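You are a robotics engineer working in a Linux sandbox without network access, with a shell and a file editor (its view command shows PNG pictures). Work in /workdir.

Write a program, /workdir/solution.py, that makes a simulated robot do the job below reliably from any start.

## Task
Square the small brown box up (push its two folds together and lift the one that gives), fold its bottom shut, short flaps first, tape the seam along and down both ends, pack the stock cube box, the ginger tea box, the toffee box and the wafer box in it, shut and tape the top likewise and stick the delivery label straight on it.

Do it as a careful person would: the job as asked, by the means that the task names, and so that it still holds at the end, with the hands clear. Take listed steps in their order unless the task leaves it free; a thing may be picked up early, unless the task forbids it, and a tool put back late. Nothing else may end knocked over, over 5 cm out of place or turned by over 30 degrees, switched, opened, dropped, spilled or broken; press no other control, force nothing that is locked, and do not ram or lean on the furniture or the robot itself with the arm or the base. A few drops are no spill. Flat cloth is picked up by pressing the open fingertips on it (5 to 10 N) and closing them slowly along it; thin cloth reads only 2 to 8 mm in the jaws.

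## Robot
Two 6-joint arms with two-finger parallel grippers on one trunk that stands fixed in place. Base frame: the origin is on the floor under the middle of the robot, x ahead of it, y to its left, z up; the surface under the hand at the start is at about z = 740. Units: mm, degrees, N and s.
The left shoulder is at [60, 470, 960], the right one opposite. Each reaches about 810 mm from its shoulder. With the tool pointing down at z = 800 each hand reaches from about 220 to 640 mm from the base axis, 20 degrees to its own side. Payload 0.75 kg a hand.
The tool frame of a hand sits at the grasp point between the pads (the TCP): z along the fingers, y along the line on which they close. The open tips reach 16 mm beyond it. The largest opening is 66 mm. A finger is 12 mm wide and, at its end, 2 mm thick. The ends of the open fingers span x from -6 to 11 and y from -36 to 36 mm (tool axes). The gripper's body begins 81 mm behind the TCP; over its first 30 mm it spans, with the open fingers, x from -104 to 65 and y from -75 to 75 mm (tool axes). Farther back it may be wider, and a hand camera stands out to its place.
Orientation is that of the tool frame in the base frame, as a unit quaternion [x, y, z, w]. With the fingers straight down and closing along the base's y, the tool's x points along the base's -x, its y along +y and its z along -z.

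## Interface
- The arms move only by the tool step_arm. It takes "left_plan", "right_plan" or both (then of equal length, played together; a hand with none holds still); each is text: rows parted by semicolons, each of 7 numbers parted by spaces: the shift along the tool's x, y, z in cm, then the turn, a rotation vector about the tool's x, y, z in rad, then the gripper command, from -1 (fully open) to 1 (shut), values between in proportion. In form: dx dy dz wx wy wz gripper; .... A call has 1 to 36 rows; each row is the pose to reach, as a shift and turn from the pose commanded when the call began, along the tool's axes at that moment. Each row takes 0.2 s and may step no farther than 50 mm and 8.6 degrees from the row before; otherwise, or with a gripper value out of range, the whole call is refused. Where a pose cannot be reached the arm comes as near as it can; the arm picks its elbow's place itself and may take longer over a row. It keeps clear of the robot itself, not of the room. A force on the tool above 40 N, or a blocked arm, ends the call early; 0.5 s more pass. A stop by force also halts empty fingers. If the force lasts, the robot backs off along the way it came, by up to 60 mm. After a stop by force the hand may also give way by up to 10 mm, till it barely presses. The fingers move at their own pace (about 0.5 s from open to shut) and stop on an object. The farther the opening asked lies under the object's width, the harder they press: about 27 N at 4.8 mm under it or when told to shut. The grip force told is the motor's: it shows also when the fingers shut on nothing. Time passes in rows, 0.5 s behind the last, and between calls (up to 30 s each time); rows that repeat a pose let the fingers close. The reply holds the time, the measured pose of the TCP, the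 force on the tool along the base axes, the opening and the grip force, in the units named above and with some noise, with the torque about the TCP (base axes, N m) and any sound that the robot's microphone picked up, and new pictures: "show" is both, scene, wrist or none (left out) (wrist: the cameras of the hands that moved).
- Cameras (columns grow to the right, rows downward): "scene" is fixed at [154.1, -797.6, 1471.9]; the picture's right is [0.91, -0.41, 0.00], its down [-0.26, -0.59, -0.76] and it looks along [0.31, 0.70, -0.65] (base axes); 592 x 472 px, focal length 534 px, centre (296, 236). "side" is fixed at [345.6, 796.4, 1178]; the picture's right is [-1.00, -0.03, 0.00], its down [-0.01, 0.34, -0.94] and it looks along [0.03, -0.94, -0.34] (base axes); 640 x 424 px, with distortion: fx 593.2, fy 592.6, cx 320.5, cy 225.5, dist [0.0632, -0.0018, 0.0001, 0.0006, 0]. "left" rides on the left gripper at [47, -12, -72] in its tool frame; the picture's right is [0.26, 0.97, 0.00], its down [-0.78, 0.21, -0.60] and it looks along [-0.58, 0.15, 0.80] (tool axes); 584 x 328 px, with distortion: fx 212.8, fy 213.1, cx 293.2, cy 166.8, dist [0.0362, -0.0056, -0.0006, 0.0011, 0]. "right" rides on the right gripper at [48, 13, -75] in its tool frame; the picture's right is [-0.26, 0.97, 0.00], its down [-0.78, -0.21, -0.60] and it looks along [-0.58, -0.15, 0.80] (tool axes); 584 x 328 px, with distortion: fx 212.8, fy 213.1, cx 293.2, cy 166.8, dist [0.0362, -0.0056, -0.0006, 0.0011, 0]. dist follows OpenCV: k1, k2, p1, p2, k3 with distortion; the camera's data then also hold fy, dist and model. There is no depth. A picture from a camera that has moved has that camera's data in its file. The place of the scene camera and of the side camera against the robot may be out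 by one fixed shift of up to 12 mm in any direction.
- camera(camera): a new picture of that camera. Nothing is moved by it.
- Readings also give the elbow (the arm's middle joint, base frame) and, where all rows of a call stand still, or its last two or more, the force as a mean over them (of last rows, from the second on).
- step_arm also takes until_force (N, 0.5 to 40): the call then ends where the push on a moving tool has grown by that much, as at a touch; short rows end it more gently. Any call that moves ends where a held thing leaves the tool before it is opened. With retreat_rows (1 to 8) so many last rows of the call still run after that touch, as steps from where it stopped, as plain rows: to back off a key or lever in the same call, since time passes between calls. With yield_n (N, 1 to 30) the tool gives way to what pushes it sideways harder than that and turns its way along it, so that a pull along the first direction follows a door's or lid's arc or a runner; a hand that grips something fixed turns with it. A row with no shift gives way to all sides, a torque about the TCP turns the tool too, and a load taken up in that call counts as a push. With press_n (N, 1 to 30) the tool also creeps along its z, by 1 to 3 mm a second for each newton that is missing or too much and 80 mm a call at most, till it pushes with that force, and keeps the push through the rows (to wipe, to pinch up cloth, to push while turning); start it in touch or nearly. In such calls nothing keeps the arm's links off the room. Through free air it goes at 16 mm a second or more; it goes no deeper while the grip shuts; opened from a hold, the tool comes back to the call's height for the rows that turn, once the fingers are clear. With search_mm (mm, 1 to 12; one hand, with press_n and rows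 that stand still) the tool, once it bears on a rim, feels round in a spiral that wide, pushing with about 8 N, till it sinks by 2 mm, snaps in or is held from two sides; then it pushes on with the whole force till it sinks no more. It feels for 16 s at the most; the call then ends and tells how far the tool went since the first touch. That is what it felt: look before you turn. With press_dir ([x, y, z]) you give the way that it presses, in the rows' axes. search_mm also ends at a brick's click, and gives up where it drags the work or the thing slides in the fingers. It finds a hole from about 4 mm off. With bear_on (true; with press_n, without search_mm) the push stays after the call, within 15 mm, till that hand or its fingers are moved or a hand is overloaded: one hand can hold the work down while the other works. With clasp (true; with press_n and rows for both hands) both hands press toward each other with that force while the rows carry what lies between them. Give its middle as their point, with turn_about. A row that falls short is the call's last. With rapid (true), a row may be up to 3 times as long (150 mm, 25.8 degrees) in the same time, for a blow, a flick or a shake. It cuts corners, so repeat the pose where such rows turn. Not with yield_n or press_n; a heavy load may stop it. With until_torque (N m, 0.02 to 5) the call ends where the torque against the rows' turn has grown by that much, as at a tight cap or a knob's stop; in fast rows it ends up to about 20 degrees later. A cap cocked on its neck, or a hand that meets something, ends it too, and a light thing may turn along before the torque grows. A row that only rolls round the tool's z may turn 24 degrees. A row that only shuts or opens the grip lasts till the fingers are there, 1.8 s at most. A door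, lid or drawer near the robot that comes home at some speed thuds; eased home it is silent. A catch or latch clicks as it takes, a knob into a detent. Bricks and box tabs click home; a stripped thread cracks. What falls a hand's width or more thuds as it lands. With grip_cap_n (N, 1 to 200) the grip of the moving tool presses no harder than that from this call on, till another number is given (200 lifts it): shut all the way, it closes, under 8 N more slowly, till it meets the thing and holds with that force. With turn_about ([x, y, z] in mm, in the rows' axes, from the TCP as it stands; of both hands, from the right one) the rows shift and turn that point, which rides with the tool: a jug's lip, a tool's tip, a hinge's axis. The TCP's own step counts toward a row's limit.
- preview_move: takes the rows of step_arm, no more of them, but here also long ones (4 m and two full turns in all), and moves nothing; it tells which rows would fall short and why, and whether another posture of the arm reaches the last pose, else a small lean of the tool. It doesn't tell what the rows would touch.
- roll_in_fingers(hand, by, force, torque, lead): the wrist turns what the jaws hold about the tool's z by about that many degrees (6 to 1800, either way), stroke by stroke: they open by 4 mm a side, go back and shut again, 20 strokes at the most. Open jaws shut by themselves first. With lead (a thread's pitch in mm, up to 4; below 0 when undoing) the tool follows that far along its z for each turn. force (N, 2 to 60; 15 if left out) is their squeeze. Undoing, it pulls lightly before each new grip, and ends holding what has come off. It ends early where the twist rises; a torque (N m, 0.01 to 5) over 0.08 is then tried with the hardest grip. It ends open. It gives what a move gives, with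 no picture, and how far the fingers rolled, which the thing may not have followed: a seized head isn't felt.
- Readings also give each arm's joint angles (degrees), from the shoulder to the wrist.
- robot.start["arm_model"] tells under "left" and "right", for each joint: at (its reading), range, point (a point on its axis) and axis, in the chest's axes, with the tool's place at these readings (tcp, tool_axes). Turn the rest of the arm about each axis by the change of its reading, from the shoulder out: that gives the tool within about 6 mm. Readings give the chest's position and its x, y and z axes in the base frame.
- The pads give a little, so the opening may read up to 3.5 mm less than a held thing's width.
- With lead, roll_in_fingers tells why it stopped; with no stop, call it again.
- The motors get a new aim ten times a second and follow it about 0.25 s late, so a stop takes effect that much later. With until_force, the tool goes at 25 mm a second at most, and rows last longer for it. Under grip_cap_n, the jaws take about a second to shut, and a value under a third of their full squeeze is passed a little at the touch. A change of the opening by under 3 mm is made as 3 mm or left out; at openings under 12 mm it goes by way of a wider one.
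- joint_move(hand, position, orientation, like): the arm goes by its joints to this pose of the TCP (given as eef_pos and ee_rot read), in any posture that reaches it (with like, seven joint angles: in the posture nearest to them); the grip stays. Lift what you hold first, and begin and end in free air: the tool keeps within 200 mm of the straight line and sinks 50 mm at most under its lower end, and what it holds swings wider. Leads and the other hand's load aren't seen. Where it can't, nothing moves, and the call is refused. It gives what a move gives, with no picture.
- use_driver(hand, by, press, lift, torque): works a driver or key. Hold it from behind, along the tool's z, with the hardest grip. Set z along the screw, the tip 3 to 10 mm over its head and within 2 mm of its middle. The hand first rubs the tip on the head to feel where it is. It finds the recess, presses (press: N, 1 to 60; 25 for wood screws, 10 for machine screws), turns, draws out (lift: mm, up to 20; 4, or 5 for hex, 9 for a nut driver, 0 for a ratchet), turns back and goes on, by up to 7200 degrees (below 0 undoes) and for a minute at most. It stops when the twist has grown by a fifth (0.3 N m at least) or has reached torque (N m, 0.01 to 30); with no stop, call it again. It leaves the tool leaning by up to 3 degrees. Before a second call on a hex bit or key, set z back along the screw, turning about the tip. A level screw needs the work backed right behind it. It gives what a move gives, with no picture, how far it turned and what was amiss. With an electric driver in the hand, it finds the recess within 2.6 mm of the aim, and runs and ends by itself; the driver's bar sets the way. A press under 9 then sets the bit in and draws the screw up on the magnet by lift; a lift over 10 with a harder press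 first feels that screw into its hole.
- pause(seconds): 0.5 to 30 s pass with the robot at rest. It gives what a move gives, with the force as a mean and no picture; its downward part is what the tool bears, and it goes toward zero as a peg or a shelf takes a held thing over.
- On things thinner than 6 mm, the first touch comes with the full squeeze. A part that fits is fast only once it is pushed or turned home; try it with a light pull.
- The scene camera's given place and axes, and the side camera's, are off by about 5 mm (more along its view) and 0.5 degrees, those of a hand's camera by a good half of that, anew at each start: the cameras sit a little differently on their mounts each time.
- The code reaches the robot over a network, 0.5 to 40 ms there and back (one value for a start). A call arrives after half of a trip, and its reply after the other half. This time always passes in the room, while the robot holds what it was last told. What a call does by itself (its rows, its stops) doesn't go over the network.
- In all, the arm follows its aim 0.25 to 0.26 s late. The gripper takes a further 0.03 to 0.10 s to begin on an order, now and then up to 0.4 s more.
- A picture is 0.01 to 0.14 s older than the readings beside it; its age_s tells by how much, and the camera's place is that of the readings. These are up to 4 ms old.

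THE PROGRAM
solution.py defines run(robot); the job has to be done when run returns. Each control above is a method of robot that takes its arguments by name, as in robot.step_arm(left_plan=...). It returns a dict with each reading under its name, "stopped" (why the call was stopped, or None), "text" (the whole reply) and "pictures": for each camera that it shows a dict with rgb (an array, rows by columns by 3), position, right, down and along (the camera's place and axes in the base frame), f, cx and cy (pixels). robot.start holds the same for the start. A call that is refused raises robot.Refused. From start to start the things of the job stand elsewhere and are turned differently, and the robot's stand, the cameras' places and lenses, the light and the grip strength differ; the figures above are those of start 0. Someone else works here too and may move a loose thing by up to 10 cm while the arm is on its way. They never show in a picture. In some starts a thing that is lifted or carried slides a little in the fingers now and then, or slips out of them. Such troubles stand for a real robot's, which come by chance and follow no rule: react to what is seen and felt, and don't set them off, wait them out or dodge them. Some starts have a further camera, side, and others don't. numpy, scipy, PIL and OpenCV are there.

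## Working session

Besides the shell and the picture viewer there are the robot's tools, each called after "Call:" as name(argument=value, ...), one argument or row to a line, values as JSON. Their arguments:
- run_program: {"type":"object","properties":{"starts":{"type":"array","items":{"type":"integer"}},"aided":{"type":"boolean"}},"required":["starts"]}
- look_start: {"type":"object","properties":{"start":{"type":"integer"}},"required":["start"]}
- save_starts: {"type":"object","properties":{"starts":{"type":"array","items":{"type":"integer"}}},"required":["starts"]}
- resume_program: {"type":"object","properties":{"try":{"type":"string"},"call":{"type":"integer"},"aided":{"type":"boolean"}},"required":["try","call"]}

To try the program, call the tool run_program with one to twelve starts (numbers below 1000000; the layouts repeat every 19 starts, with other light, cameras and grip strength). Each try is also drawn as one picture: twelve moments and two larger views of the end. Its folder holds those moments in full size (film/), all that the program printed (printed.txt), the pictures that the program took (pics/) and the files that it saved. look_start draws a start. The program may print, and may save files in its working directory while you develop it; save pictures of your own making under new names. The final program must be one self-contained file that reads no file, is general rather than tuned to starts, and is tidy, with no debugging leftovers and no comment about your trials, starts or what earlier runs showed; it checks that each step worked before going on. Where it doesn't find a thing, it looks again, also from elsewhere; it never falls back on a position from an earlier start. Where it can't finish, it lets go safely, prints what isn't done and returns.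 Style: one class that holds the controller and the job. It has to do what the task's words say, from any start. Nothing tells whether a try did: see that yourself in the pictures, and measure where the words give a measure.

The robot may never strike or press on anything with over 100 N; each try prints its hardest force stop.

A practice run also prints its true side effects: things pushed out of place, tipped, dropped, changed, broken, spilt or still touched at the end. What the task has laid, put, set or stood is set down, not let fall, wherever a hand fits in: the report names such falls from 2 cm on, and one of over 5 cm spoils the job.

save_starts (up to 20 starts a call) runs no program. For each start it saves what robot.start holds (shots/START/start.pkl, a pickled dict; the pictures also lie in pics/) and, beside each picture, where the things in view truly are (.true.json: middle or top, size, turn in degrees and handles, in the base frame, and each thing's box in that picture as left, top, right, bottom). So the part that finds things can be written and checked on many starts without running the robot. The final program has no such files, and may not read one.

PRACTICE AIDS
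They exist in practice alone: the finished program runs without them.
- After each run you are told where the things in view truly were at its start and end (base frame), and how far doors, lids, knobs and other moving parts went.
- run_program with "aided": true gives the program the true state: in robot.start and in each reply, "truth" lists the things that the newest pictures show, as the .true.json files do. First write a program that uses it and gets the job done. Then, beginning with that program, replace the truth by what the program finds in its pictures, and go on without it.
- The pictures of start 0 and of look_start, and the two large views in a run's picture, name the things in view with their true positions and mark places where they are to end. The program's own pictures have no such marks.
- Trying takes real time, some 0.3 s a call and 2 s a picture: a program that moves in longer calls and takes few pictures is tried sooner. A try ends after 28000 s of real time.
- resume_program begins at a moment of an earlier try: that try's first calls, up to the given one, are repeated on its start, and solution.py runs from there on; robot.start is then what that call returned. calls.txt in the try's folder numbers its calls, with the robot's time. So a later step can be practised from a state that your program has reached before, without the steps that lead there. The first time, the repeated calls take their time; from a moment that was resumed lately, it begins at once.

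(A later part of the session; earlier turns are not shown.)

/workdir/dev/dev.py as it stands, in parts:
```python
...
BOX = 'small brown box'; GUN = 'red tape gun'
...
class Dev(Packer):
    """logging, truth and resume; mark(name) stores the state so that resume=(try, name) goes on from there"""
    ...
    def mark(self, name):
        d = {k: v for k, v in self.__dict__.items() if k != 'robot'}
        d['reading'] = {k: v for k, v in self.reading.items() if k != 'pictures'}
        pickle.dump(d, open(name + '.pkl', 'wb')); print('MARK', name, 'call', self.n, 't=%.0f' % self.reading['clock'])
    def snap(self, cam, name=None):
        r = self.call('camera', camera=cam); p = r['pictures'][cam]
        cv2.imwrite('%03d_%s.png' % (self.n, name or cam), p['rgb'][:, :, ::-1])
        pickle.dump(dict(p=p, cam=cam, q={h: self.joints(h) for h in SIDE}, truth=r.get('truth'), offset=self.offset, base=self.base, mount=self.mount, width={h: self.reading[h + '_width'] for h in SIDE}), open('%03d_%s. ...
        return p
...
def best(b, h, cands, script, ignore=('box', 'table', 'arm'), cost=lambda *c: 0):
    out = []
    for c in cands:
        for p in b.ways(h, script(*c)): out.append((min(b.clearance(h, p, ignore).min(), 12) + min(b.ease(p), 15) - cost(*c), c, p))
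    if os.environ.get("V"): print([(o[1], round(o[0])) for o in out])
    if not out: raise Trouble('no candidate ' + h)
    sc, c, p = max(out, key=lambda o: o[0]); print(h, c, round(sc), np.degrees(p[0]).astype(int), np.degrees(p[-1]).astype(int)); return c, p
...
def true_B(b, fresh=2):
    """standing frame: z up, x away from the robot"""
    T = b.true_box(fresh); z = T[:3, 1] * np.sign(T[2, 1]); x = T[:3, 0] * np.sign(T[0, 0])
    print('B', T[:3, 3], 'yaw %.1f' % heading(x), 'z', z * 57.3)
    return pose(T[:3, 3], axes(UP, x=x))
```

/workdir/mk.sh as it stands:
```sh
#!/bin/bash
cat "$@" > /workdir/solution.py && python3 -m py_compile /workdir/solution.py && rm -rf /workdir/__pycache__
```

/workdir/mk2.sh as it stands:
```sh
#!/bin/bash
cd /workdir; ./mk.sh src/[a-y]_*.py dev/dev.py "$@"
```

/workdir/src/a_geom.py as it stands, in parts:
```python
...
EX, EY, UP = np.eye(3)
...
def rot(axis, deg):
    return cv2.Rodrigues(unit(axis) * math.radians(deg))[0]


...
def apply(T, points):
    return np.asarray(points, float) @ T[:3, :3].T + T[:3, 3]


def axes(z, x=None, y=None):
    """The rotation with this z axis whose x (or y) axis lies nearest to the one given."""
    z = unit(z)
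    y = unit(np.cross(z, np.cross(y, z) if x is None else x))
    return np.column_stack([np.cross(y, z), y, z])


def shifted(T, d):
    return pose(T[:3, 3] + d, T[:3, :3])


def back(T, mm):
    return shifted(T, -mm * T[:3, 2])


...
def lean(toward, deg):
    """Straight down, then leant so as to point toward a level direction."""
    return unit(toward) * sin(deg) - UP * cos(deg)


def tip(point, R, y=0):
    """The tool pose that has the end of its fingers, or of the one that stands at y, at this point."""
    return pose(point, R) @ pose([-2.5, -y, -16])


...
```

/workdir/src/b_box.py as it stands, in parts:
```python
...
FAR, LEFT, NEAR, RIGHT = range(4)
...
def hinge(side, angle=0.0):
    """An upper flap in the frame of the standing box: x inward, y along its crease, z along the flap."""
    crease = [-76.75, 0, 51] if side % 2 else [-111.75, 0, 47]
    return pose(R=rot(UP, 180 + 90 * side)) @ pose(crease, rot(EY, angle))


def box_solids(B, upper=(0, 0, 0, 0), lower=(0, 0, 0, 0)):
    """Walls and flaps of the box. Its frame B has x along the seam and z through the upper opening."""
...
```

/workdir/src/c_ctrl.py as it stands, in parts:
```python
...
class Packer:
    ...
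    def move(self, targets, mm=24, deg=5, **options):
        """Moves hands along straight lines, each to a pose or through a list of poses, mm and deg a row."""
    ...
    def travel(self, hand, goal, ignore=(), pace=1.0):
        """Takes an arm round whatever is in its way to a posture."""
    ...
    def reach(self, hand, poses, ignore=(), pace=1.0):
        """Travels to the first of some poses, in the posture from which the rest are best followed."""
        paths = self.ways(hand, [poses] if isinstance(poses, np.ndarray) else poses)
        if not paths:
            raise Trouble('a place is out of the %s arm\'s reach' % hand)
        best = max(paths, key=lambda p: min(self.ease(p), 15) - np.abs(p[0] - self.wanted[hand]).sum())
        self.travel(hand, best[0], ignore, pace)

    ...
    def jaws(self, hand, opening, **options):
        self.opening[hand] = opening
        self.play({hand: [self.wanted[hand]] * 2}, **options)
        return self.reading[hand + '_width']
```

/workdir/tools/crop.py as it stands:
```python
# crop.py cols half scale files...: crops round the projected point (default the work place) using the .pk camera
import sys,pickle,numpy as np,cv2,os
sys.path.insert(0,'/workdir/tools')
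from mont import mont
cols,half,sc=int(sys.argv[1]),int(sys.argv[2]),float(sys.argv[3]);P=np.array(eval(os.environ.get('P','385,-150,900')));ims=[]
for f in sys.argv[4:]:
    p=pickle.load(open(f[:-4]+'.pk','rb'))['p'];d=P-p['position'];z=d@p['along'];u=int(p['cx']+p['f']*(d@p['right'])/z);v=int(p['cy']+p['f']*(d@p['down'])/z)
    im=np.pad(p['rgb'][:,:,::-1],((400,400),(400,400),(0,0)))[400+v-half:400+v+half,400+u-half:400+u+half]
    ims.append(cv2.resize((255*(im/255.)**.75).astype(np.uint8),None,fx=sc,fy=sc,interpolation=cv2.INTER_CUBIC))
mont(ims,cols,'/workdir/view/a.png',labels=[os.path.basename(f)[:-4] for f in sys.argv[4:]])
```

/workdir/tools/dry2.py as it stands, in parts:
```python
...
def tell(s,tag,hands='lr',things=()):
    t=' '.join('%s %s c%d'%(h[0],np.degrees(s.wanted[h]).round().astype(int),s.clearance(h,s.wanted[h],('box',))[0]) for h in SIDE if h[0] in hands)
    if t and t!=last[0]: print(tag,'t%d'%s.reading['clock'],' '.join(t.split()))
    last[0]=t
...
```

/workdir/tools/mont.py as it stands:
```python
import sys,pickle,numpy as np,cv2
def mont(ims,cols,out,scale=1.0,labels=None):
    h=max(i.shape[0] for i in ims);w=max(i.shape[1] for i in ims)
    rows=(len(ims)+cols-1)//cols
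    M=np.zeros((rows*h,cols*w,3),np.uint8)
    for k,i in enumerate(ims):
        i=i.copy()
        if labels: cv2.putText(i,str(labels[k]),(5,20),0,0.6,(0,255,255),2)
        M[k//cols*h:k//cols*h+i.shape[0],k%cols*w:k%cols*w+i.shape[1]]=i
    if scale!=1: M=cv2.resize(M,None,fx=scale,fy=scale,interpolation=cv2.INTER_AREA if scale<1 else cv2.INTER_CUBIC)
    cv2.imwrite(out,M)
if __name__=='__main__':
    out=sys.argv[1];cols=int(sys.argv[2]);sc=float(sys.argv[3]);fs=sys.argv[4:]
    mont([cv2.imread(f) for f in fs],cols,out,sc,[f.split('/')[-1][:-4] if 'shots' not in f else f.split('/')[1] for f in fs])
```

Call:
resume_program(
  try="025_start14",
  call=33,
  aided=true,
)

```text
start 14: the program ran to its end; ended at 117 s after 25 calls; force stops 0; side effects: order carton front bottom is still touched; order carton left bottom is still touched; picture: runs/028_start14/film.png
truly, at the start (base frame, mm): small brown box middle [390.0, -75.0, 742.0], turned -90.0 degrees; stock cube box middle [315.0, 94.0, 755.0], turned -118.0 degrees; small brown box inside top [345.0, -75.0, 818.0], turned -90.0 degrees; ginger tea box middle [398.0, 232.0, 760.0], turned 8.0 degrees; toffee box middle [455.0, 147.0, 756.0], turned -86.0 degrees; wafer box middle [436.0, 321.0, 759.0], turned 7.0 degrees; delivery label middle [545.0, 180.0, 815.0], turned -90.0 degrees; label feeder middle [571.0, 180.0, 777.0], turned -90.0 degrees; small brown box left bottom flap middle [305.0, -40.0, 748.0], turned to 0.0 degrees (shut 90.0, open 0.0); small brown box front bottom flap middle [301.0, -75.0, 742.0], turned to 0.0 degrees (shut 90.0, open 0.0); small brown box left wall middle [390.0, -40.0, 748.0], turned to 2.0 degrees (shut 90.0, open 0.0);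 small brown box back bottom flap middle [301.0, -225.0, 751.0], turned to 0.0 degrees (shut 90.0, open 0.0); small brown box back wall middle [390.0, -225.0, 751.0], turned to 178.0 degrees (shut 90.0, open 0.0); small brown box right bottom flap middle [305.0, -260.0, 744.0], turned to -0.0 degrees (shut 90.0, open 0.0); small brown box left top flap middle [475.0, -40.0, 748.0], turned to 0.0 degrees (shut 90.0, open 0.0); small brown box front top flap middle [479.0, -75.0, 742.0], turned to 0.0 degrees (shut 90.0, open 0.0)
truly, at the end (base frame, mm): small brown box middle [413.0, -76.0, 866.0], turned -178.0 degrees; stock cube box middle [315.0, 94.0, 755.0], turned -118.0 degrees; ginger tea box middle [398.0, 232.0, 760.0], turned 8.0 degrees; wafer box middle [436.0, 321.0, 759.0], turned 7.0 degrees; delivery label middle [545.0, 180.0, 815.0], turned -90.0 degrees; small brown box left bottom flap middle [475.0, -130.0, 951.0], turned to 3.6 degrees (shut 90.0, open 0.0); small brown box front bottom flap middle [413.0, -76.0, 955.0], turned to -0.5 degrees (shut 90.0, open 0.0); small brown box left wall middle [477.0, -132.0, 866.0], turned to 47.6 degrees (shut 90.0, open 0.0); small brown box back bottom flap middle [317.0, -194.0, 955.0], turned to 1.4 degrees (shut 90.0, open 0.0); small brown box right bottom flap middle [253.0, -138.0, 951.0], turned to -1.3 degrees (shut 90.0, open 0.0); small brown box left top flap middle [477.0, -132.0, 781.0], turned to -0.7 degrees (shut 90.0, open 0.0); small brown box back wall middle [317.0, -195.0, 866.0], turned to 132.4 degrees (shut 90.0, open 0.0); small brown box right wall middle [254.0, -139.0, 866.0], turned to 47.6 degrees (shut 90.0, open 0.0); small brown box front top flap middle [413.0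, -79.0, 778.0], turned to 3.9 degrees (shut 90.0, open 0.0); small brown box back top flap middle [317.0, -193.0, 778.0], turned to 2.3 degrees (shut 90.0, open 0.0); small brown box right top flap middle [254.0, -139.0, 782.0], turned to 0.0 degrees (shut 90.0, open 0.0)
truly, parts that move: small brown box left bottom flap turns from 90 (shut) to 0 (open) degrees: 0 at the start, 0 to 7.2 on the way, 3.6 at the end; small brown box front bottom flap turns from 90 (shut) to 0 (open) degrees: 0 at the start, -3.1 to 0.8 on the way, -0.5 at the end; small brown box left wall turns from 90 (shut) to 0 (open) degrees: 2 at the start, 2 to 107.4 on the way, 47.6 at the end; small brown box back bottom flap turns from 90 (shut) to 0 (open) degrees: 0 at the start, -0.2 to 2.8 on the way, 1.4 at the end; small brown box back wall turns from 90 (shut) to 0 (open) degrees: 178 at the start, 72.6 to 178 on the way, 132.4 at the end; small brown box right bottom flap turns from 90 (shut) to 0 (open) degrees: -0 at the start, -2.3 to -0 on the way, -1.3 at the end; small brown box left top flap turns from 90 (shut) to 0 (open) degrees: 0 at the start, -0.7 to 0 on the way, -0.7 at the end; small brown box front top flap turns from 90 (shut) to 0 (open) degrees: 0 at the start, -0.5 to 3.9 on the way, 3.9 at the end
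B [ 394.3 -153.5  866.1] yaw -4.6 z [ 0.6 -0.  57.3]
left (-20, 50, 1) 17 [  77   43   43  -47   81 -100] [ 74  49  42 -47  76 -98]
39 held t=84 | L [366 -77 966] e[ 0 0 -1] F[-2 8 0] w2.2 | ftf 1 lw 79 | small [411 -79 866] y180 t90 []
MARK held call 39 t=84
right (30, 1, -10, 10) 15 [ 53 -10 108  -2  66 145] [ 40  22  95  14  77 127]
42 60 t=92 | L [366 -79 966] e[ 1 -2 3] F[-2 2 7] w2.2 | R [ 346 -186 957] e[-2 1 -1] F[-5 -3 1] w44.5 | lw 105 rbf -2 | small [411 -80 866] y180 t90 []
43 press t=94 | R [ 350 -187 931] e[-2 -1 0] F[-5 -3 1] w44.5 | lw 107 rbf -2 | small [411 -80 866] y180 t90 []
44 press t=95 | R [ 343 -185 915] e[-1 1 5] F[-2 1 13] w44.2 | lw 105 rbf -2 | small [411 -80 866] y180 t90 []
45 press t=96 | R [ 334 -182 914] e[ 2 4 19] F[-9 -8 24] w44.2 | ftf 1 lw 105 rbf -2 | small [411 -80 866] y180 t90 []
46 press t=97 | R [ 326 -181 915] e[ 5 5 26] F[-8 -7 31] w44.2 | ftf 1 lw 105 rbf -2 | small [411 -79 866] y180 t90 []
49 off t=100 | R [ 351 -184 1036] e[-1 2 -5] F[ 1 0 -2] w44.2 | fbf 1 lw 84 rbf -1 | small [412 -80 866] y-179 t89 []
MARK short2 call 49 t=100
right (0, 1, 10, 0) 25 [ 38  33  47  -6  88 -50] [ 44  25  89 -20  47 -33]
51 60 t=110 | L [368 -77 966] e[2 0 3] F[-2 2 8] w2.2 | R [ 444 -151 956] e[ 2 0 -1] F[2 0 3] w44.5 | ftf 3 lbf 3 lw 45 rbf -1 | small [412 -79 866] y-179 t90 []
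52 press t=111 | R [ 441 -153 933] e[ 2 -2 2] F[ 1 -1 3] w44.5 | ftf 3 lbf 3 lw 42 rbf -1 | small [412 -79 866] y-179 t90 []
53 press t=112 | R [ 449 -152 918] e[ 2 -1 8] F[4 2 7] w44.5 | ftf 3 lbf 3 lw 42 rbf -1 | small [412 -79 866] y-179 t90 []
54 press t=114 | R [ 463 -149 923] e[ 3 2 28] F[ 0 -1 18] w43.8 | btf 1 fbf -2 ftf 3 lbf 5 lw 45 rbf -1 | small [413 -78 866] y-178 t90 []
55 press t=115 | R [ 471 -143 924] e[ 1 8 35] F[-6 0 25] w44.8 | bbf 3 btf 1 fbf -3 ftf 4 lbf 7 ltf -1 lw 46 rbf -1 | small [414 -78 866] y-177 t90 []
  > 57 stopped in row 3 (right hand): the held thing left the tool; the commanded pose is now the measured one
58 off t=117 | R [ 466 -148 920] e[0 0 0] F[2 1 8] w43.2 | bbf 1 btf 2 ftf 4 lbf 4 ltf -1 lw 48 rbf -1 | small [413 -76 866] y-178 t90 []
MARK short0 call 58 t=117
```

```bash
cd /workdir
cat > exp/e18.py <<'E'
def run(robot):
    b = Dev(robot, 14, resume=('025_start14', 'stood')); live = hasattr(robot, 'camera')
    B = true_B(b); up = [0, 0, 0, 0]
    for f in (NEAR, FAR, RIGHT):
        b.solids['box'] = box_solids(B, up)
        def P(a, r, t, w, lam, side, end, sink=0):
            p = apply(hinge(f, a), [-1.75, 0, r])
            return shifted(B @ tip(p, hinge(f, t)[:3, :3] @ axes(lean(EY, lam), y=side * EX), -side * w / 2), -UP * sink)
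        def script(lam, side, end):
            c = (side, end)
            S = [P(0, 90, 0, 3.5, lam, *c), P(0, 54, 0, 3.5, lam, *c)] + [P(a, 54, a, 3.5, lam, *c, 3) for a in (14, 28, 42, 55)]
            return S if f == RIGHT else S + [P(56, 54, 50, 15, lam, *c, 3), P(58, 53, 42, 30, lam, *c, 3), P(61, 52, 32, 46, lam, *c, 3), P(72, 50, end, 46, 0, *c, 3), P(90, 48, end, 46, 0, *c), P(112, 45, end, 46, 0, *c), P(133, 44, end, 46, 0, *c)]
        c, p = best(b, 'right', itertools.product((-40, -25, -12, 0, 12, 25), (1, -1), (0, 10)), script, cost=lambda lam, s, e: abs(lam) / 20 + e / 20)
        S = script(*c); b.opening['right'] = 50
        b.travel('right', p[0]); b.move({'right': S[1]}, mm=12); b.jaws('right', 0)
        if f == RIGHT:
            for T in S[2:]: b.move({'right': T}); b.snap('scene'); b.tell('long', 'r', [BOX])
            b.move({'right': S[3]}); b.jaws('right', 40); b.move({'right': back(S[3], 70)}); b.snap('scene'); b.tell('off', 'r', [BOX]); b.mark('long'); return
        b.move({'right': S[2:6]}); b.tell('bent', 'r', [BOX])
        for w, T in zip((15, 30, 46), S[6:9]):
            b.opening['right'] = w; b.move({'right': T})
        b.tell('open', 'r', [BOX])
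        for T in (S[9:11], S[11:]):
            b.move({'right': T}, mm=8); b.tell('press', 'r', [BOX])
        b.move({'right': [S[-3], shifted(S[-3], 100 * UP)]}); b.snap('scene'); b.tell('off', 'r', [BOX]); up[f] = 70
        b.mark('short%d' % f)
        B = true_B(b) if live else B
E
./mk2.sh exp/e18.py && python3 tools/dry2.py 14 2>&1 | grep "^right\|ERR\|LONG\|Error"
```

```text
right (12, 1, 0) 26 [ 52  -1 101   6  68 147] [ 49  17  98   0  62 145]
right (-12, 1, 0) 26 [ 31  31  52   9  87 -51] [ 39  30  75   0  71 -44]
right (-25, 1, 0) 26 [ 46  -3 104 -21  61  60] [ 61  37  72 -46 105  55]
```

Call:
resume_program(
  try="025_start14",
  call=33,
  aided=true,
)

```text
start 14: the program ran to its end; ended at 133 s after 38 calls; force stops 0; side effects: none; picture: runs/029_start14/film.png
truly, at the start (base frame, mm): small brown box middle [390.0, -75.0, 742.0], turned -90.0 degrees; stock cube box middle [315.0, 94.0, 755.0], turned -118.0 degrees; small brown box inside top [345.0, -75.0, 818.0], turned -90.0 degrees; ginger tea box middle [398.0, 232.0, 760.0], turned 8.0 degrees; toffee box middle [455.0, 147.0, 756.0], turned -86.0 degrees; wafer box middle [436.0, 321.0, 759.0], turned 7.0 degrees; delivery label middle [545.0, 180.0, 815.0], turned -90.0 degrees; label feeder middle [571.0, 180.0, 777.0], turned -90.0 degrees; small brown box left bottom flap middle [305.0, -40.0, 748.0], turned to 0.0 degrees (shut 90.0, open 0.0); small brown box front bottom flap middle [301.0, -75.0, 742.0], turned to 0.0 degrees (shut 90.0, open 0.0); small brown box left wall middle [390.0, -40.0, 748.0], turned to 2.0 degrees (shut 90.0, open 0.0); small brown box back bottom flap middle [301.0, -225.0, 751.0], turned to 0.0 degrees (shut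 90.0, open 0.0); small brown box back wall middle [390.0, -225.0, 751.0], turned to 178.0 degrees (shut 90.0, open 0.0); small brown box right bottom flap middle [305.0, -260.0, 744.0], turned to -0.0 degrees (shut 90.0, open 0.0); small brown box left top flap middle [475.0, -40.0, 748.0], turned to 0.0 degrees (shut 90.0, open 0.0); small brown box front top flap middle [479.0, -75.0, 742.0], turned to 0.0 degrees (shut 90.0, open 0.0)
truly, at the end (base frame, mm): small brown box middle [382.0, -57.0, 866.0], turned -175.0 degrees; stock cube box middle [315.0, 94.0, 755.0], turned -118.0 degrees; small brown box inside top [388.0, -134.0, 911.0], turned -175.0 degrees; ginger tea box middle [398.0, 232.0, 760.0], turned 8.0 degrees; wafer box middle [436.0, 321.0, 759.0], turned 7.0 degrees; delivery label middle [545.0, 180.0, 815.0], turned -90.0 degrees; small brown box back bottom flap middle [391.0, -210.0, 955.0], turned to 0.8 degrees (shut 90.0, open 0.0); small brown box right bottom flap middle [311.0, -141.0, 927.0], turned to 68.6 degrees (shut 90.0, open 0.0); small brown box front bottom flap middle [382.0, -57.0, 955.0], turned to 0.1 degrees (shut 90.0, open 0.0); small brown box left bottom flap middle [463.0, -127.0, 927.0], turned to 67.8 degrees (shut 90.0, open 0.0); small brown box back wall middle [392.0, -211.0, 866.0], turned to 91.2 degrees (shut 90.0, open 0.0); small brown box right wall middle [275.0, -143.0, 866.0], turned to 88.8 degrees (shut 90.0, open 0.0); label feeder middle [571.0, 180.0, 777.0], turned -90.0 degrees; small brown box back top flap middle [392.0, -211.0, 778.0], turned to 0.1 degrees (shut 90.0, open 0.0); small brown box right top flap middle [275.0, -143.0, 781.0], turned to -0.8 degrees (shut 90.0, open 0.0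); small brown box front top flap middle [382.0, -62.0, 778.0], turned to 6.4 degrees (shut 90.0, open 0.0)
truly, parts that move: small brown box left bottom flap turns from 90 (shut) to 0 (open) degrees: 0 at the start, 0 to 133 on the way, 67.8 at the end; small brown box front bottom flap turns from 90 (shut) to 0 (open) degrees: 0 at the start, 0 to 0.1 on the way, 0.1 at the end; small brown box left wall turns from 90 (shut) to 0 (open) degrees: 2 at the start, 2 to 87.7 on the way, 87.4 at the end; small brown box back bottom flap turns from 90 (shut) to 0 (open) degrees: 0 at the start, -7 to 7.6 on the way, 0.8 at the end; small brown box back wall turns from 90 (shut) to 0 (open) degrees: 178 at the start, 90.1 to 178 on the way, 91.2 at the end; small brown box right bottom flap turns from 90 (shut) to 0 (open) degrees: -0 at the start, -0.5 to 135.1 on the way, 68.6 at the end; small brown box left top flap turns from 90 (shut) to 0 (open) degrees: 0 at the start, 0 to 1.1 on the way, 1.1 at the end; small brown box front top flap turns from 90 (shut) to 0 (open) degrees: 0 at the start, 0 to 18.5 on the way, 6.4 at the end
B [ 394.3 -153.5  866.1] yaw -4.6 z [ 0.6 -0.  57.3]
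right (12, 1, 0) 26 [ 52  -1 101   6  68 147] [ 49  17  98   0  62 145]
38 bent t=84 | R [ 338 -153 954] e[-1 2 4] F[-5 -1 6] w2.6 | bbf -7 ftf 1 lw 82 rbf 53 | small [401 -68 866] y-176 t90 []
41 open t=87 | R [ 351 -154 943] e[-3 2 5] F[3 2 8] w47.0 | bbf -3 ftf 1 lw 85 rbf 53 | small [400 -68 866] y-177 t90 []
42 press t=90 | R [ 355 -151 935] e[1 2 5] F[2 2 7] w46.1 | bbf -2 btf 2 lw 87 rbf 86 | small [398 -72 867] y-178 t90 []
43 press t=91 | R [ 340 -151 902] e[2 0 1] F[2 0 6] w46.1 | bbf -2 btf 2 lw 87 rbf 135 | small [395 -71 868] y-177 t90 []
45 off t=93 | R [ 355 -153 1027] e[ 2 0 -4] F[ 0 1 -3] w46.1 | bbf -1 btf 1 lw 87 rbf 69 | small [391 -71 866] y-177 t90 []
MARK short2 call 45 t=93
B [ 392.  -147.7  866.1] yaw 2.5 z [ 0.2  0.2 57.3]
right (-12, 1, 0) 26 [ 32  35  45  10  90 -56] [ 40  32  73   0  72 -50]
49 bent t=107 | R [ 446 -145 952] e[0 1 2] F[3 0 4] w2.6 | bbf -4 btf 1 lbf 54 lw 88 rbf 78 | small [383 -74 867] y-175 t90 []
52 open t=111 | R [ 434 -146 944] e[3 0 5] F[-2 -3 4] w47.0 | bbf -2 btf 2 lbf 52 lw 87 rbf 69 | small [379 -77 866] y-174 t90 []
53 press t=113 | R [ 432 -142 936] e[-1 2 5] F[-2 0 6] w46.4 | bbf -2 btf 2 ftf 1 lbf 84 lw 87 rbf 68 | small [379 -77 867] y-174 t90 []
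54 press t=115 | R [ 446 -141 904] e[-1 2 3] F[-4 -3 3] w46.4 | bbf -2 btf 1 ftf 1 lbf 133 lw 87 rbf 68 | small [384 -77 871] y-173 t90 []
56 off t=117 | R [ 431 -142 1028] e[-2 1 -3] F[-4 -5 -3] w46.4 | bbf -2 btf 1 bw 93 ftf 1 lbf 68 rbf 68 rw 87 | small [381 -79 866] y-173 t90 []
MARK short0 call 56 t=117
B [ 386.5 -155.1  866.3] yaw 5.7 z [-0.1 -0.1 57.3]
right (-12, -1, 0) 26 [  39    0   96   -7   70 -142] [  60   37   70  -42  106 -130]
61 long t=124 | R [ 389 -216 985] e[2 0 4] F[-2 -5 5] w3.2 | bbf 7 btf 1 bw 90 lbf 68 rbf 69 rw 90 | small [379 -74 866] y-174 t90 []
63 long t=126 | R [ 388 -201 984] e[ 2 -1 9] F[ 0 -5 10] w8.0 | bbf 7 btf 1 bw 90 lbf 68 rbf 69 rw 90 | small [378 -62 865] y-175 t89 []
65 long t=127 | R [ 387 -187 981] e[ 3 -1 16] F[-2 -7 14] w14.4 | bbf 8 bw 90 ftf 18 lbf 68 rbf 69 rw 90 | small [377 -51 862] y-175 t88 []
67 long t=128 | R [ 387 -180 984] e[ 4 -4 30] F[ -6 -12 26] w19.2 | bbf 8 bw 90 ftf 18 lbf 68 rbf 69 rtf -1 rw 90 | small [378 -48 862] y-175 t87 []
71 off t=133 | R [ 369 -170 1034] e[ 1 -1 -2] F[-3 -4 -2] w40.3 | bbf 1 bw 91 ftf 6 lbf 68 rbf 69 rtf -1 rw 89 | small [382 -57 866] y-175 t90 []
MARK long call 71 t=133
```

```bash
cd /workdir
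cat > exp/e19.py <<'E'
def run(robot):
    b = Dev(robot, 14, resume=('029_start14', 'short2')); live = hasattr(robot, 'camera')
    B = true_B(b); up = [0, 0, 68, 0]; f = FAR
    b.solids['box'] = box_solids(B, up)
    # left hand waits outside the left flap
    LP = lambda a, r, t, side, off=0: B @ tip(apply(hinge(LEFT, a), [-4 - off, -45, r]), axes(lean(-EY, t), y=side * EX))
    ls = lambda t, side: [LP(0, 58, t, side, 45), LP(0, 58, t, side, 8)] + [LP(a, 58 - a / 8, t, side) for a in (15, 30, 50, 70, 90)]
    cl, pl = best(b, 'left', itertools.product((50, 58), (1, -1)), ls, ('box', 'arm'), lambda t, side: t / 10 + side)
    def P(a, r, t, w, s, lam, side, sink=0):
        p = apply(hinge(f, a), [-1.75, s, r])
        return shifted(B @ tip(p, hinge(f, t)[:3, :3] @ axes(lean(EY, lam), y=side * EX), -side * w / 2), -UP * sink)
    def script(lam, side):
        return [P(0, 90, 0, 3.5, 30, lam, side), P(0, 56, 0, 3.5, 30, lam, side)] + [P(a, 56, a, 3.5, 30, lam, side, 3) for a in (14, 28, 42, 55)] + \
            [P(56, 56, 50, 20, 30, lam, side, 3), P(58, 56, 42, 42, 30, lam, side, 3), P(61, 56, 32, 66, 30, lam, side, 3), P(75, 56, 22, 66, 34, 0, side, 3), P(96, 56, 21, 66, 38, 0, side, 2)]
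    c, p = best(b, 'right', itertools.product((-12, -6, 0), (1,)), script, cost=lambda lam, s: abs(lam) / 20)
    S = script(*c); print('tool x', S[-1][:3, 0]); b.opening['right'] = 50
    b.travel('right', p[0]); b.move({'right': S[1]}, mm=12); b.jaws('right', 0)
    b.move({'right': S[2:6]}); b.tell('bent', 'r', [BOX])
    for w, T in zip((20, 42, 66), S[6:9]):
        b.opening['right'] = w; b.move({'right': T})
    b.tell('open', 'r', [BOX])
    b.move({'right': S[9:]}, mm=8); b.snap('scene'); b.snap('right'); b.tell('hold', 'r', [BOX]); b.mark('hold')
    b.travel('left', pl[0]); L = ls(*cl); b.snap('left')
    for T in (L[1:3], L[3:5], L[5:]):
        b.move({'left': T}, mm=8); b.tell('left flap', 'lr', [BOX])
    b.snap('scene'); b.snap('left')
    b.move({'right': back(shifted(S[-1], 30 * UP), 100)}); b.tell('right off', 'lr', [BOX]); b.mark('leftshut')
    B = true_B(b) if live else B; f = RIGHT; b.solids['box'] = box_solids(B, [90, 90, 90, 0])
    RP = lambda a, r, t, side, off=0: B @ tip(apply(hinge(f, a), [-2 - off, -50, r]), hinge(f, t)[:3, :3] @ axes(-UP, y=side * EX), -side * 33)
    rs = lambda side: [RP(0, 100, -20, side, 18), RP(0, 55, -20, side, 18)] + [RP(a, 55 - a / 12, -20 + a / 4.5, side) for a in (15, 30, 50, 70, 90)]
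    c, p = best(b, 'right', [(1,), (-1,)], rs, ('box',)); S = rs(*c); b.travel('right', p[0])
    for T in (S[1:4], S[4:6], S[6:], shifted(S[-1], -6 * UP)):
        b.move({'right': T}, mm=8); b.tell('right flap', 'lr', [BOX])
    b.snap('scene'); b.snap('left'); b.snap('right'); b.mark('shut')
E
./mk2.sh exp/e19.py && python3 tools/dry2.py 14 2>&1
```

```text
B [ 392.  -147.7  866.1] yaw 2.5 z [ 0.2  0.2 57.3]
left (50, -1) 23 [ 49  17  94  53  35 107] [ 56  36  74  48  31 116]
right (0, 1) 27 [ 34  38  38   0 100 -56] [ 45  13 104 -19  45 -33]
tool x [ 0. -1.  0.]
bent t105 r [ 53 11 115 -77 39 19] c182
open t108 r [ 50 11 107 -34 42 -20] c162
hold t109 r [ 46 13 105 -20 46 -33] c142
left flap t122 l [ 54 27 81 46 35 118] c7 r [ 46 13 105 -20 46 -33] c7
left flap t124 l [ 56 32 75 45 34 120] c-6 r [ 46 13 105 -20 46 -33] c-6
left flap t125 l [ 56 36 75 49 31 116] c-25 r [ 46 13 105 -20 46 -33] c-25
right off t127 l [ 56 36 75 49 31 116] c74 r [ 50 2 95 -17 67 -37] c74
right (1,) 27 [25 12 78 18 78 23] [40 30 70  0 77 40]
right flap t135 l [ 56 36 75 49 31 116] c64 r [34 20 78 12 74 31] c64
right flap t137 l [ 56 36 75 49 31 116] c36 r [39 27 72 3 76 38] c36
right flap t138 l [ 56 36 75 49 31 116] c22 r [41 30 70 0 78 40] c22
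right flap t138 l [ 56 36 75 49 31 116] c19 r [41 30 71 0 77 40] c19
cpu 0.2
```

```bash
cd /workdir && sed -i 's/\[-4 - off, -45, r\]/[-4 - off, -66, r]/; s/itertools.product((50, 58), (1, -1))/itertools.product((58,), (1, -1))/; s|58 - a / 8|58 - a / 5.5|' exp/e19.py && ./mk2.sh exp/e19.py && python3 tools/dry2.py 14 2>&1 | grep "flap\|ERR"
```

```text
left flap t123 l [55 24 91 70 28 96] c21 r [ 46 13 105 -20 46 -33] c21
left flap t124 l [57 29 86 70 26 96] c9 r [ 46 13 105 -20 46 -33] c9
left flap t126 l [57 33 86 77 25 88] c1 r [ 46 13 105 -20 46 -33] c1
right flap t135 l [57 33 86 77 25 88] c92 r [34 20 78 12 74 31] c92
right flap t137 l [57 33 86 77 25 88] c62 r [39 27 72 3 76 38] c62
right flap t138 l [57 33 86 77 25 88] c49 r [41 30 70 0 78 40] c49
right flap t139 l [57 33 86 77 25 88] c46 r [41 30 71 0 77 40] c46
```

Call:
resume_program(
  try="029_start14",
  call=45,
  aided=true,
)

```text
start 14: the program ran to its end; ended at 141 s after 27 calls; force stops 0; side effects: order carton left bottom is still touched; order carton back bottom is still touched; order carton front bottom is still touched; picture: runs/030_start14/film.png
truly, at the start (base frame, mm): small brown box middle [390.0, -75.0, 742.0], turned -90.0 degrees; stock cube box middle [315.0, 94.0, 755.0], turned -118.0 degrees; small brown box inside top [345.0, -75.0, 818.0], turned -90.0 degrees; ginger tea box middle [398.0, 232.0, 760.0], turned 8.0 degrees; toffee box middle [455.0, 147.0, 756.0], turned -86.0 degrees; wafer box middle [436.0, 321.0, 759.0], turned 7.0 degrees; delivery label middle [545.0, 180.0, 815.0], turned -90.0 degrees; label feeder middle [571.0, 180.0, 777.0], turned -90.0 degrees; small brown box left bottom flap middle [305.0, -40.0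, 748.0], turned to 0.0 degrees (shut 90.0, open 0.0); small brown box front bottom flap middle [301.0, -75.0, 742.0], turned to 0.0 degrees (shut 90.0, open 0.0); small brown box left wall middle [390.0, -40.0, 748.0], turned to 2.0 degrees (shut 90.0, open 0.0); small brown box back bottom flap middle [301.0, -225.0, 751.0], turned to 0.0 degrees (shut 90.0, open 0.0); small brown box back wall middle [390.0, -225.0, 751.0], turned to 178.0 degrees (shut 90.0, open 0.0); small brown box right bottom flap middle [305.0, -260.0, 744.0], turned to -0.0 degrees (shut 90.0, open 0.0); small brown box left top flap middle [475.0, -40.0, 748.0], turned to 0.0 degrees (shut 90.0, open 0.0); small brown box front top flap middle [479.0, -75.0, 742.0], turned to 0.0 degrees (shut 90.0, open 0.0)
truly, at the end (base frame, mm): small brown box middle [310.0, -130.0, 866.0], turned -144.0 degrees; stock cube box middle [315.0, 94.0, 755.0], turned -118.0 degrees; small brown box inside top [355.0, -192.0, 911.0], turned -144.0 degrees; toffee box middle [455.0, 147.0, 756.0], turned -86.0 degrees; wafer box middle [436.0, 321.0, 759.0], turned 7.0 degrees; delivery label middle [545.0, 180.0, 815.0], turned -90.0 degrees; small brown box front bottom flap middle [311.0, -132.0, 955.0], turned to 3.1 degrees (shut 90.0, open 0.0); small brown box left bottom flap middle [416.0, -148.0, 923.0], turned to 74.9 degrees (shut 90.0, open 0.0); small brown box back bottom flap middle [397.0, -250.0, 955.0], turned to 7.3 degrees (shut 90.0, open 0.0); small brown box left wall middle [445.0, -126.0, 866.0], turned to 89.9 degrees (shut 90.0, open 0.0); small brown box back wall middle [400.0, -254.0, 866.0], turned to 90.1 degrees (shut 90.0, open 0.0); small brown box right bottom flap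 middle [293.0, -237.0, 927.0], turned to 68.9 degrees (shut 90.0, open 0.0); small brown box front top flap middle [311.0, -132.0, 778.0], turned to 2.6 degrees (shut 90.0, open 0.0); small brown box right wall middle [265.0, -258.0, 866.0], turned to 89.9 degrees (shut 90.0, open 0.0); small brown box left top flap middle [445.0, -126.0, 781.0], turned to 0.0 degrees (shut 90.0, open 0.0); small brown box back top flap middle [401.0, -256.0, 778.0], turned to -2.3 degrees (shut 90.0, open 0.0)
truly, parts that move: small brown box left bottom flap turns from 90 (shut) to 0 (open) degrees: 0 at the start, 0 to 95.6 on the way, 74.9 at the end; small brown box front bottom flap turns from 90 (shut) to 0 (open) degrees: 0 at the start, -1.5 to 4.3 on the way, 3.1 at the end; small brown box left wall turns from 90 (shut) to 0 (open) degrees: 2 at the start, 2 to 89.9 on the way, 89.9 at the end; small brown box back bottom flap turns from 90 (shut) to 0 (open) degrees: 0 at the start, -8.6 to 7.3 on the way, 7.3 at the end; small brown box back wall turns from 90 (shut) to 0 (open) degrees: 178 at the start, 90.1 to 178 on the way, 90.1 at the end; small brown box right bottom flap turns from 90 (shut) to 0 (open) degrees: -0 at the start, -0.5 to 135.1 on the way, 68.9 at the end; small brown box left top flap turns from 90 (shut) to 0 (open) degrees: 0 at the start, 0 to 0 on the way, 0 at the end; small brown box front top flap turns from 90 (shut) to 0 (open) degrees: 0 at the start, -0.1 to 2.6 on the way, 2.6 at the end
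B [ 392.  -147.7  866.1] yaw 2.5 z [ 0.2  0.2 57.3]
left (58, -1) 22 [ 50  15 103  76  30  85] [57 32 86 77 24 88]
right (0, 1) 27 [ 34  38  38   0 100 -56] [ 45  13 104 -19  45 -33]
tool x [ 0. -1.  0.]
49 bent t=107 | R [ 446 -169 956] e[1 4 4] F[1 2 8] w2.6 | bbf -9 btf 4 fbf -1 lbf 52 lw 86 rbf 74 | small [381 -74 867] y-173 t90 []
52 open t=110 | R [ 423 -173 940] e[3 1 6] F[-1 -4 5] w65.9 | bbf -2 btf 2 fbf -1 lbf 47 lw 87 rbf 69 | small [367 -82 866] y-170 t90 []
55 hold t=111 | R [ 414 -179 920] e[ 2 3 10] F[-1 2 11] w65.9 | bbf -6 btf 4 fbf -2 lbf 89 lw 88 rbf 69 | small [365 -87 868] y-170 t90 []
MARK hold call 55 t=111
59 left flap t=125 | L [322 -69 977] e[ 0 1 -1] F[-3 4 1] w0.0 | R [ 414 -180 917] e[1 3 7] F[3 2 7] w65.0 | bbf -6 btf 4 fbf -2 lbf 92 lw 88 rbf 70 | small [365 -88 868] y-170 t91 []
60 left flap t=126 | L [324 -92 957] e[ 1 2 -1] F[-3 7 0] w0.0 | R [ 415 -183 914] e[ 2 -1 3] F[ 0 -2 6] w65.6 | bbf -1 btf 3 fbf 4 lbf 96 lw 87 rbf 72 | small [ 354 -102 866] y-163 t90 []
61 left flap t=128 | L [ 325 -101 928] e[1 0 0] F[0 2 2] w0.0 | R [ 415 -184 914] e[ 3 -2 3] F[ 0 -3 6] w65.9 | bbf -1 btf 2 fbf 3 lbf 96 lw 87 rbf 71 | small [ 347 -114 866] y-158 t90 []
64 right off t=130 | L [ 325 -101 928] e[ 1 -1 1] F[ 1 -1 1] w0.0 | R [ 376 -182 1030] e[-1 2 -4] F[ 1 -1 -3] w65.9 | bbf -1 btf 1 fbf 1 lbf 56 lw 88 rbf 69 | small [ 337 -119 866] y-156 t90 []
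MARK leftshut call 64 t=130
B [ 365.6 -190.   866.3] yaw 23.5 z [-0.   0.  57.3]
right (1,) 27 [23 15 75 19 87  1] [41 22 83  0 72 19]
66 right flap t=137 | L [ 322 -102 927] e[-2 -2 0] F[-2 4 1] w0.0 | R [ 432 -199 989] e[ 8 -8 2] F[-1 -9 4] w65.9 | bbf 6 fbf 1 ftf 1 lbf 56 lw 89 rbf 69 | small [ 313 -131 866] y-145 t90 []
67 right flap t=139 | L [ 320 -101 925] e[-4 -1 -2] F[-6 12 4] w0.0 | R [ 433 -192 966] e[ 19 -23 12] F[ 10 -14 16] w66.2 | bbf 6 btf -2 fbf 3 ftf 2 lbf 56 lw 89 rbf 69 | small [ 311 -130 866] y-144 t90 []
68 right flap t=140 | L [ 318 -102 925] e[-6 -1 -2] F[-7 12 4] w0.0 | R [ 434 -189 952] e[ 22 -23 16] F[ 10 -14 17] w66.2 | bbf 7 btf -2 fbf 3 ftf 3 lbf 69 lw 90 rbf 69 | small [ 310 -130 866] y-144 t90 []
69 right flap t=141 | L [ 318 -102 925] e[-6 -1 -2] F[-7 12 2] w0.0 | R [ 435 -189 947] e[ 23 -23 18] F[ 10 -15 19] w66.2 | bbf 7 btf -2 fbf 3 ftf 3 lbf 74 lw 90 rbf 69 | small [ 310 -130 866] y-144 t90 []
MARK shut call 72 t=141
```

```bash
cd /workdir && python3 tools/crop.py 2 100 1.64 runs/030_start14/055*_scene.png runs/030_start14/05[0-9]_scene.png 2>/dev/null || python3 tools/crop.py 1 100 1.64 runs/030_start14/054_scene.png; python3 tools/mont.py view/a.png 2 1 view/a.png runs/030_start14/055_right.png
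```

```text
(no output)
```

View /workdir/view/a.png

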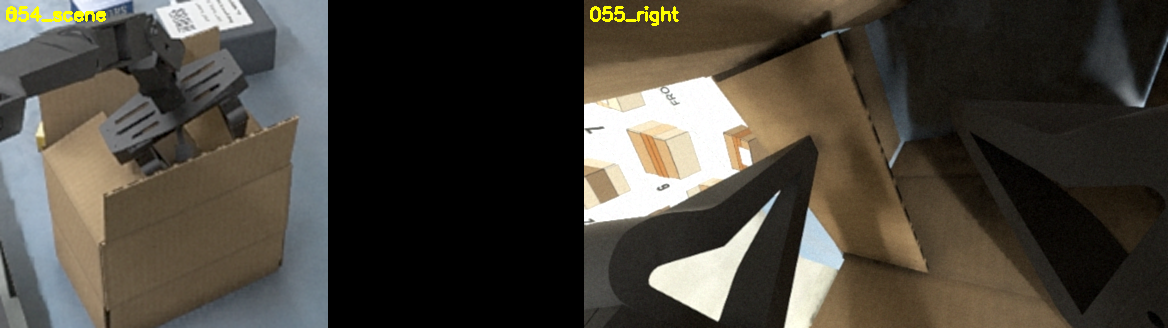

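```bash
cd /workdir && python3 - <<'E'
s=open('exp/e19.py').read()
s=s.replace("'short2'","'short0'").replace("[0, 0, 68, 0]","[68, 0, 68, 0]").replace("[-4 - off, -66, r]","[-4 - off, -5, r]").replace("    # left hand waits","    b.opening['left'] = 66; b.opening['right'] = 66\n    # left hand waits")
a=s.index("    def P(");e=s.index("b.snap('scene'); b.snap('right'); b.tell('hold'")
s=s[:a]+'''    Q = lambda x, z: B @ tip([x, -36, 48.75 + z], axes(lean(EX, 25), x=EY), 33)
    S = [Q(52, 120), Q(52, 30), Q(48, -8)]; print(S[0][:3, :3])
    b.reach('right', S); b.move({'right': S[1]}); b.move({'right': S[2]}, mm=6); '''+s[e:]
s=s.replace("[-2 - off, -50, r]","[-2 - off, -25, r]")
open('exp/e19.py','w').write(s)
E
./mk2.sh exp/e19.py && python3 tools/dry2.py 14 2>&1
```

```text
B [ 386.5 -155.1  866.3] yaw 5.7 z [-0.1 -0.1 57.3]
left (58, -1) 22 [47 20 96 72 31 90] [53 38 76 69 26 97]
[[-0.1  0.9  0.4]
 [ 1.   0.1  0. ]
 [ 0.   0.4 -0.9]]
hold t126 r [ 47 10 112 -25 40 149] c137
left flap t139 l [ 52 29 82 64 30 102] c47 r [ 47 10 112 -25 40 149] c47
left flap t140 l [ 53 34 77 64 29 103] c34 r [ 47 10 112 -25 40 149] c34
left flap t142 l [53 38 77 69 27 97] c45 r [ 47 10 112 -25 40 149] c45
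right off t144 l [53 38 77 69 27 97] c97 r [ 52 -4 104 -20 61 144] c97
right (1,) 10 [26  8 85 18 78 19] [42 24 79  0 73 38]
right flap t151 l [53 38 77 69 27 97] c48 r [35 15 85 12 72 28] c48
right flap t152 l [53 38 77 69 27 97] c10 r [41 22 81 4 73 36] c10
right flap t154 l [53 38 77 69 27 97] c-5 r [43 25 79 0 74 39] c-5
right flap t154 l [53 38 77 69 27 97] c-8 r [43 25 80 0 73 39] c-8
cpu 0.1
```

```bash
cd /workdir && python3 - <<'E'
s=open('exp/e19.py').read()
s=s.replace("58 - a / 5.5","56")
a=s.index("    RP = ")
s=s[:a]+'''    b.opening['right'] = 50
    RP = lambda a, r, t, side, off=0: B @ tip(apply(hinge(RIGHT, a), [-4 - off, -25, r]), axes(lean(EY, t), y=side * EX))
    rs = lambda t, side: [RP(0, 56, t, side, 40), RP(0, 56, t, side, 8)] + [RP(a, 56 - a / 8, t, side) for a in (15, 30, 50, 70, 92)]
    c, p = best(b, 'right', itertools.product((45,), (1, -1)), rs, ('box',), lambda t, side: -side); S = rs(*c); b.travel('right', p[0])
    for T in (S[1:4], S[4:6], S[6:], shifted(S[-1], -6 * UP)):
        b.move({'right': T}, mm=8); b.tell('right flap', 'lr', [BOX])
    b.snap('scene'); b.mark('shut')
    def V(h, roll, z):
        R = rot(UP, h) @ axes(lean(-EY, cl[0]), y=cl[1] * EX); R = rot(rot(UP, h) @ EY, roll) @ R
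        return B @ tip([28, 21, 55 + z], R, 33 * cl[1])
    b.move({'left': [V(0, 7, 0), V(38, 7, 0), V(38, 0, 0)]}); b.tell('pivot', 'lr', [BOX]); b.move({'left': V(38, 0, -6)})
    b.move({'right': shifted(S[-1], [0, -60, 100])}); b.tell('left holds', 'l', [BOX]); b.mark('holds')
    b.snap('scene'); b.snap('left'); b.snap('right')
    for z in (-12, -20): b.move({'left': V(38, 0, z)}); b.tell('left presses', 'l', [BOX])
'''
open('exp/e19.py','w').write(s)
E
./mk2.sh exp/e19.py && python3 tools/dry2.py 14 2>&1 | tail -9
```

```text
left flap t142 l [ 54 40 72 65 27 102] c35 r [ 47 10 112 -25 40 149] c35
right off t144 l [ 54 40 72 65 27 102] c88 r [ 52 -4 104 -20 61 144] c88
right (45, 1) 28 [  6   8 106  47  70  74] [ 19  14 108  53  56  74]
right flap t150 l [ 54 40 72 65 27 102] c89 r [ 17 10 106 50 63 80] c89
right flap t152 l [ 54 40 72 65 27 102] c61 r [ 20 13 107 52 58 78] c61
right flap t153 l [ 54 40 72 65 27 102] c57 r [ 20 15 108 54 56 75] c57
right flap t154 l [ 54 40 72 65 27 102] c58 r [ 20 15 109 54 56 74] c58
ERR a move is out of reach [22, 557, 395] b.move({'left': [V(0, 7, 0), V(38, 7, 0), V(38, 0, 0)]}); b.tell('pivot', 'lr', [BOX]); b.move({'left': V(38, 0, -6)})
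cpu 0.2
```

```bash
cd /workdir && python3 - <<'E'
s=open('exp/e19.py').read()
s=s.replace("itertools.product((58,), (1, -1))","[(52, 1)]").replace("axes(lean(-EY, cl[0])","axes(lean(-EY, cl[0] - h / 9)")
open('exp/e19.py','w').write(s)
E
./mk2.sh exp/e19.py && python3 tools/dry2.py 14 2>&1 | grep "left\|piv\|ERR\|LONG"
```

```text
left (52, 1) 21 [ 48  20  90  54  33 -71] [ 55  41  65  45  31 -58]
left flap t136 l [ 53 30 76 46 35 -60] c44 r [ 47 10 112 -25 40 149] c44
left flap t137 l [ 54 36 68 44 35 -56] c25 r [ 47 10 112 -25 40 149] c25
left flap t139 l [ 55 42 65 46 32 -59] c30 r [ 47 10 112 -25 40 149] c30
pivot t155 l [ 66 47 53 -25 36 35] c21 r [ 20 15 109 54 56 74] c21
left holds t157 l [ 66 47 54 -25 35 36] c100
left presses t158 l [ 66 47 55 -26 35 36] c103
left presses t158 l [ 66 48 55 -26 34 37] c102
```

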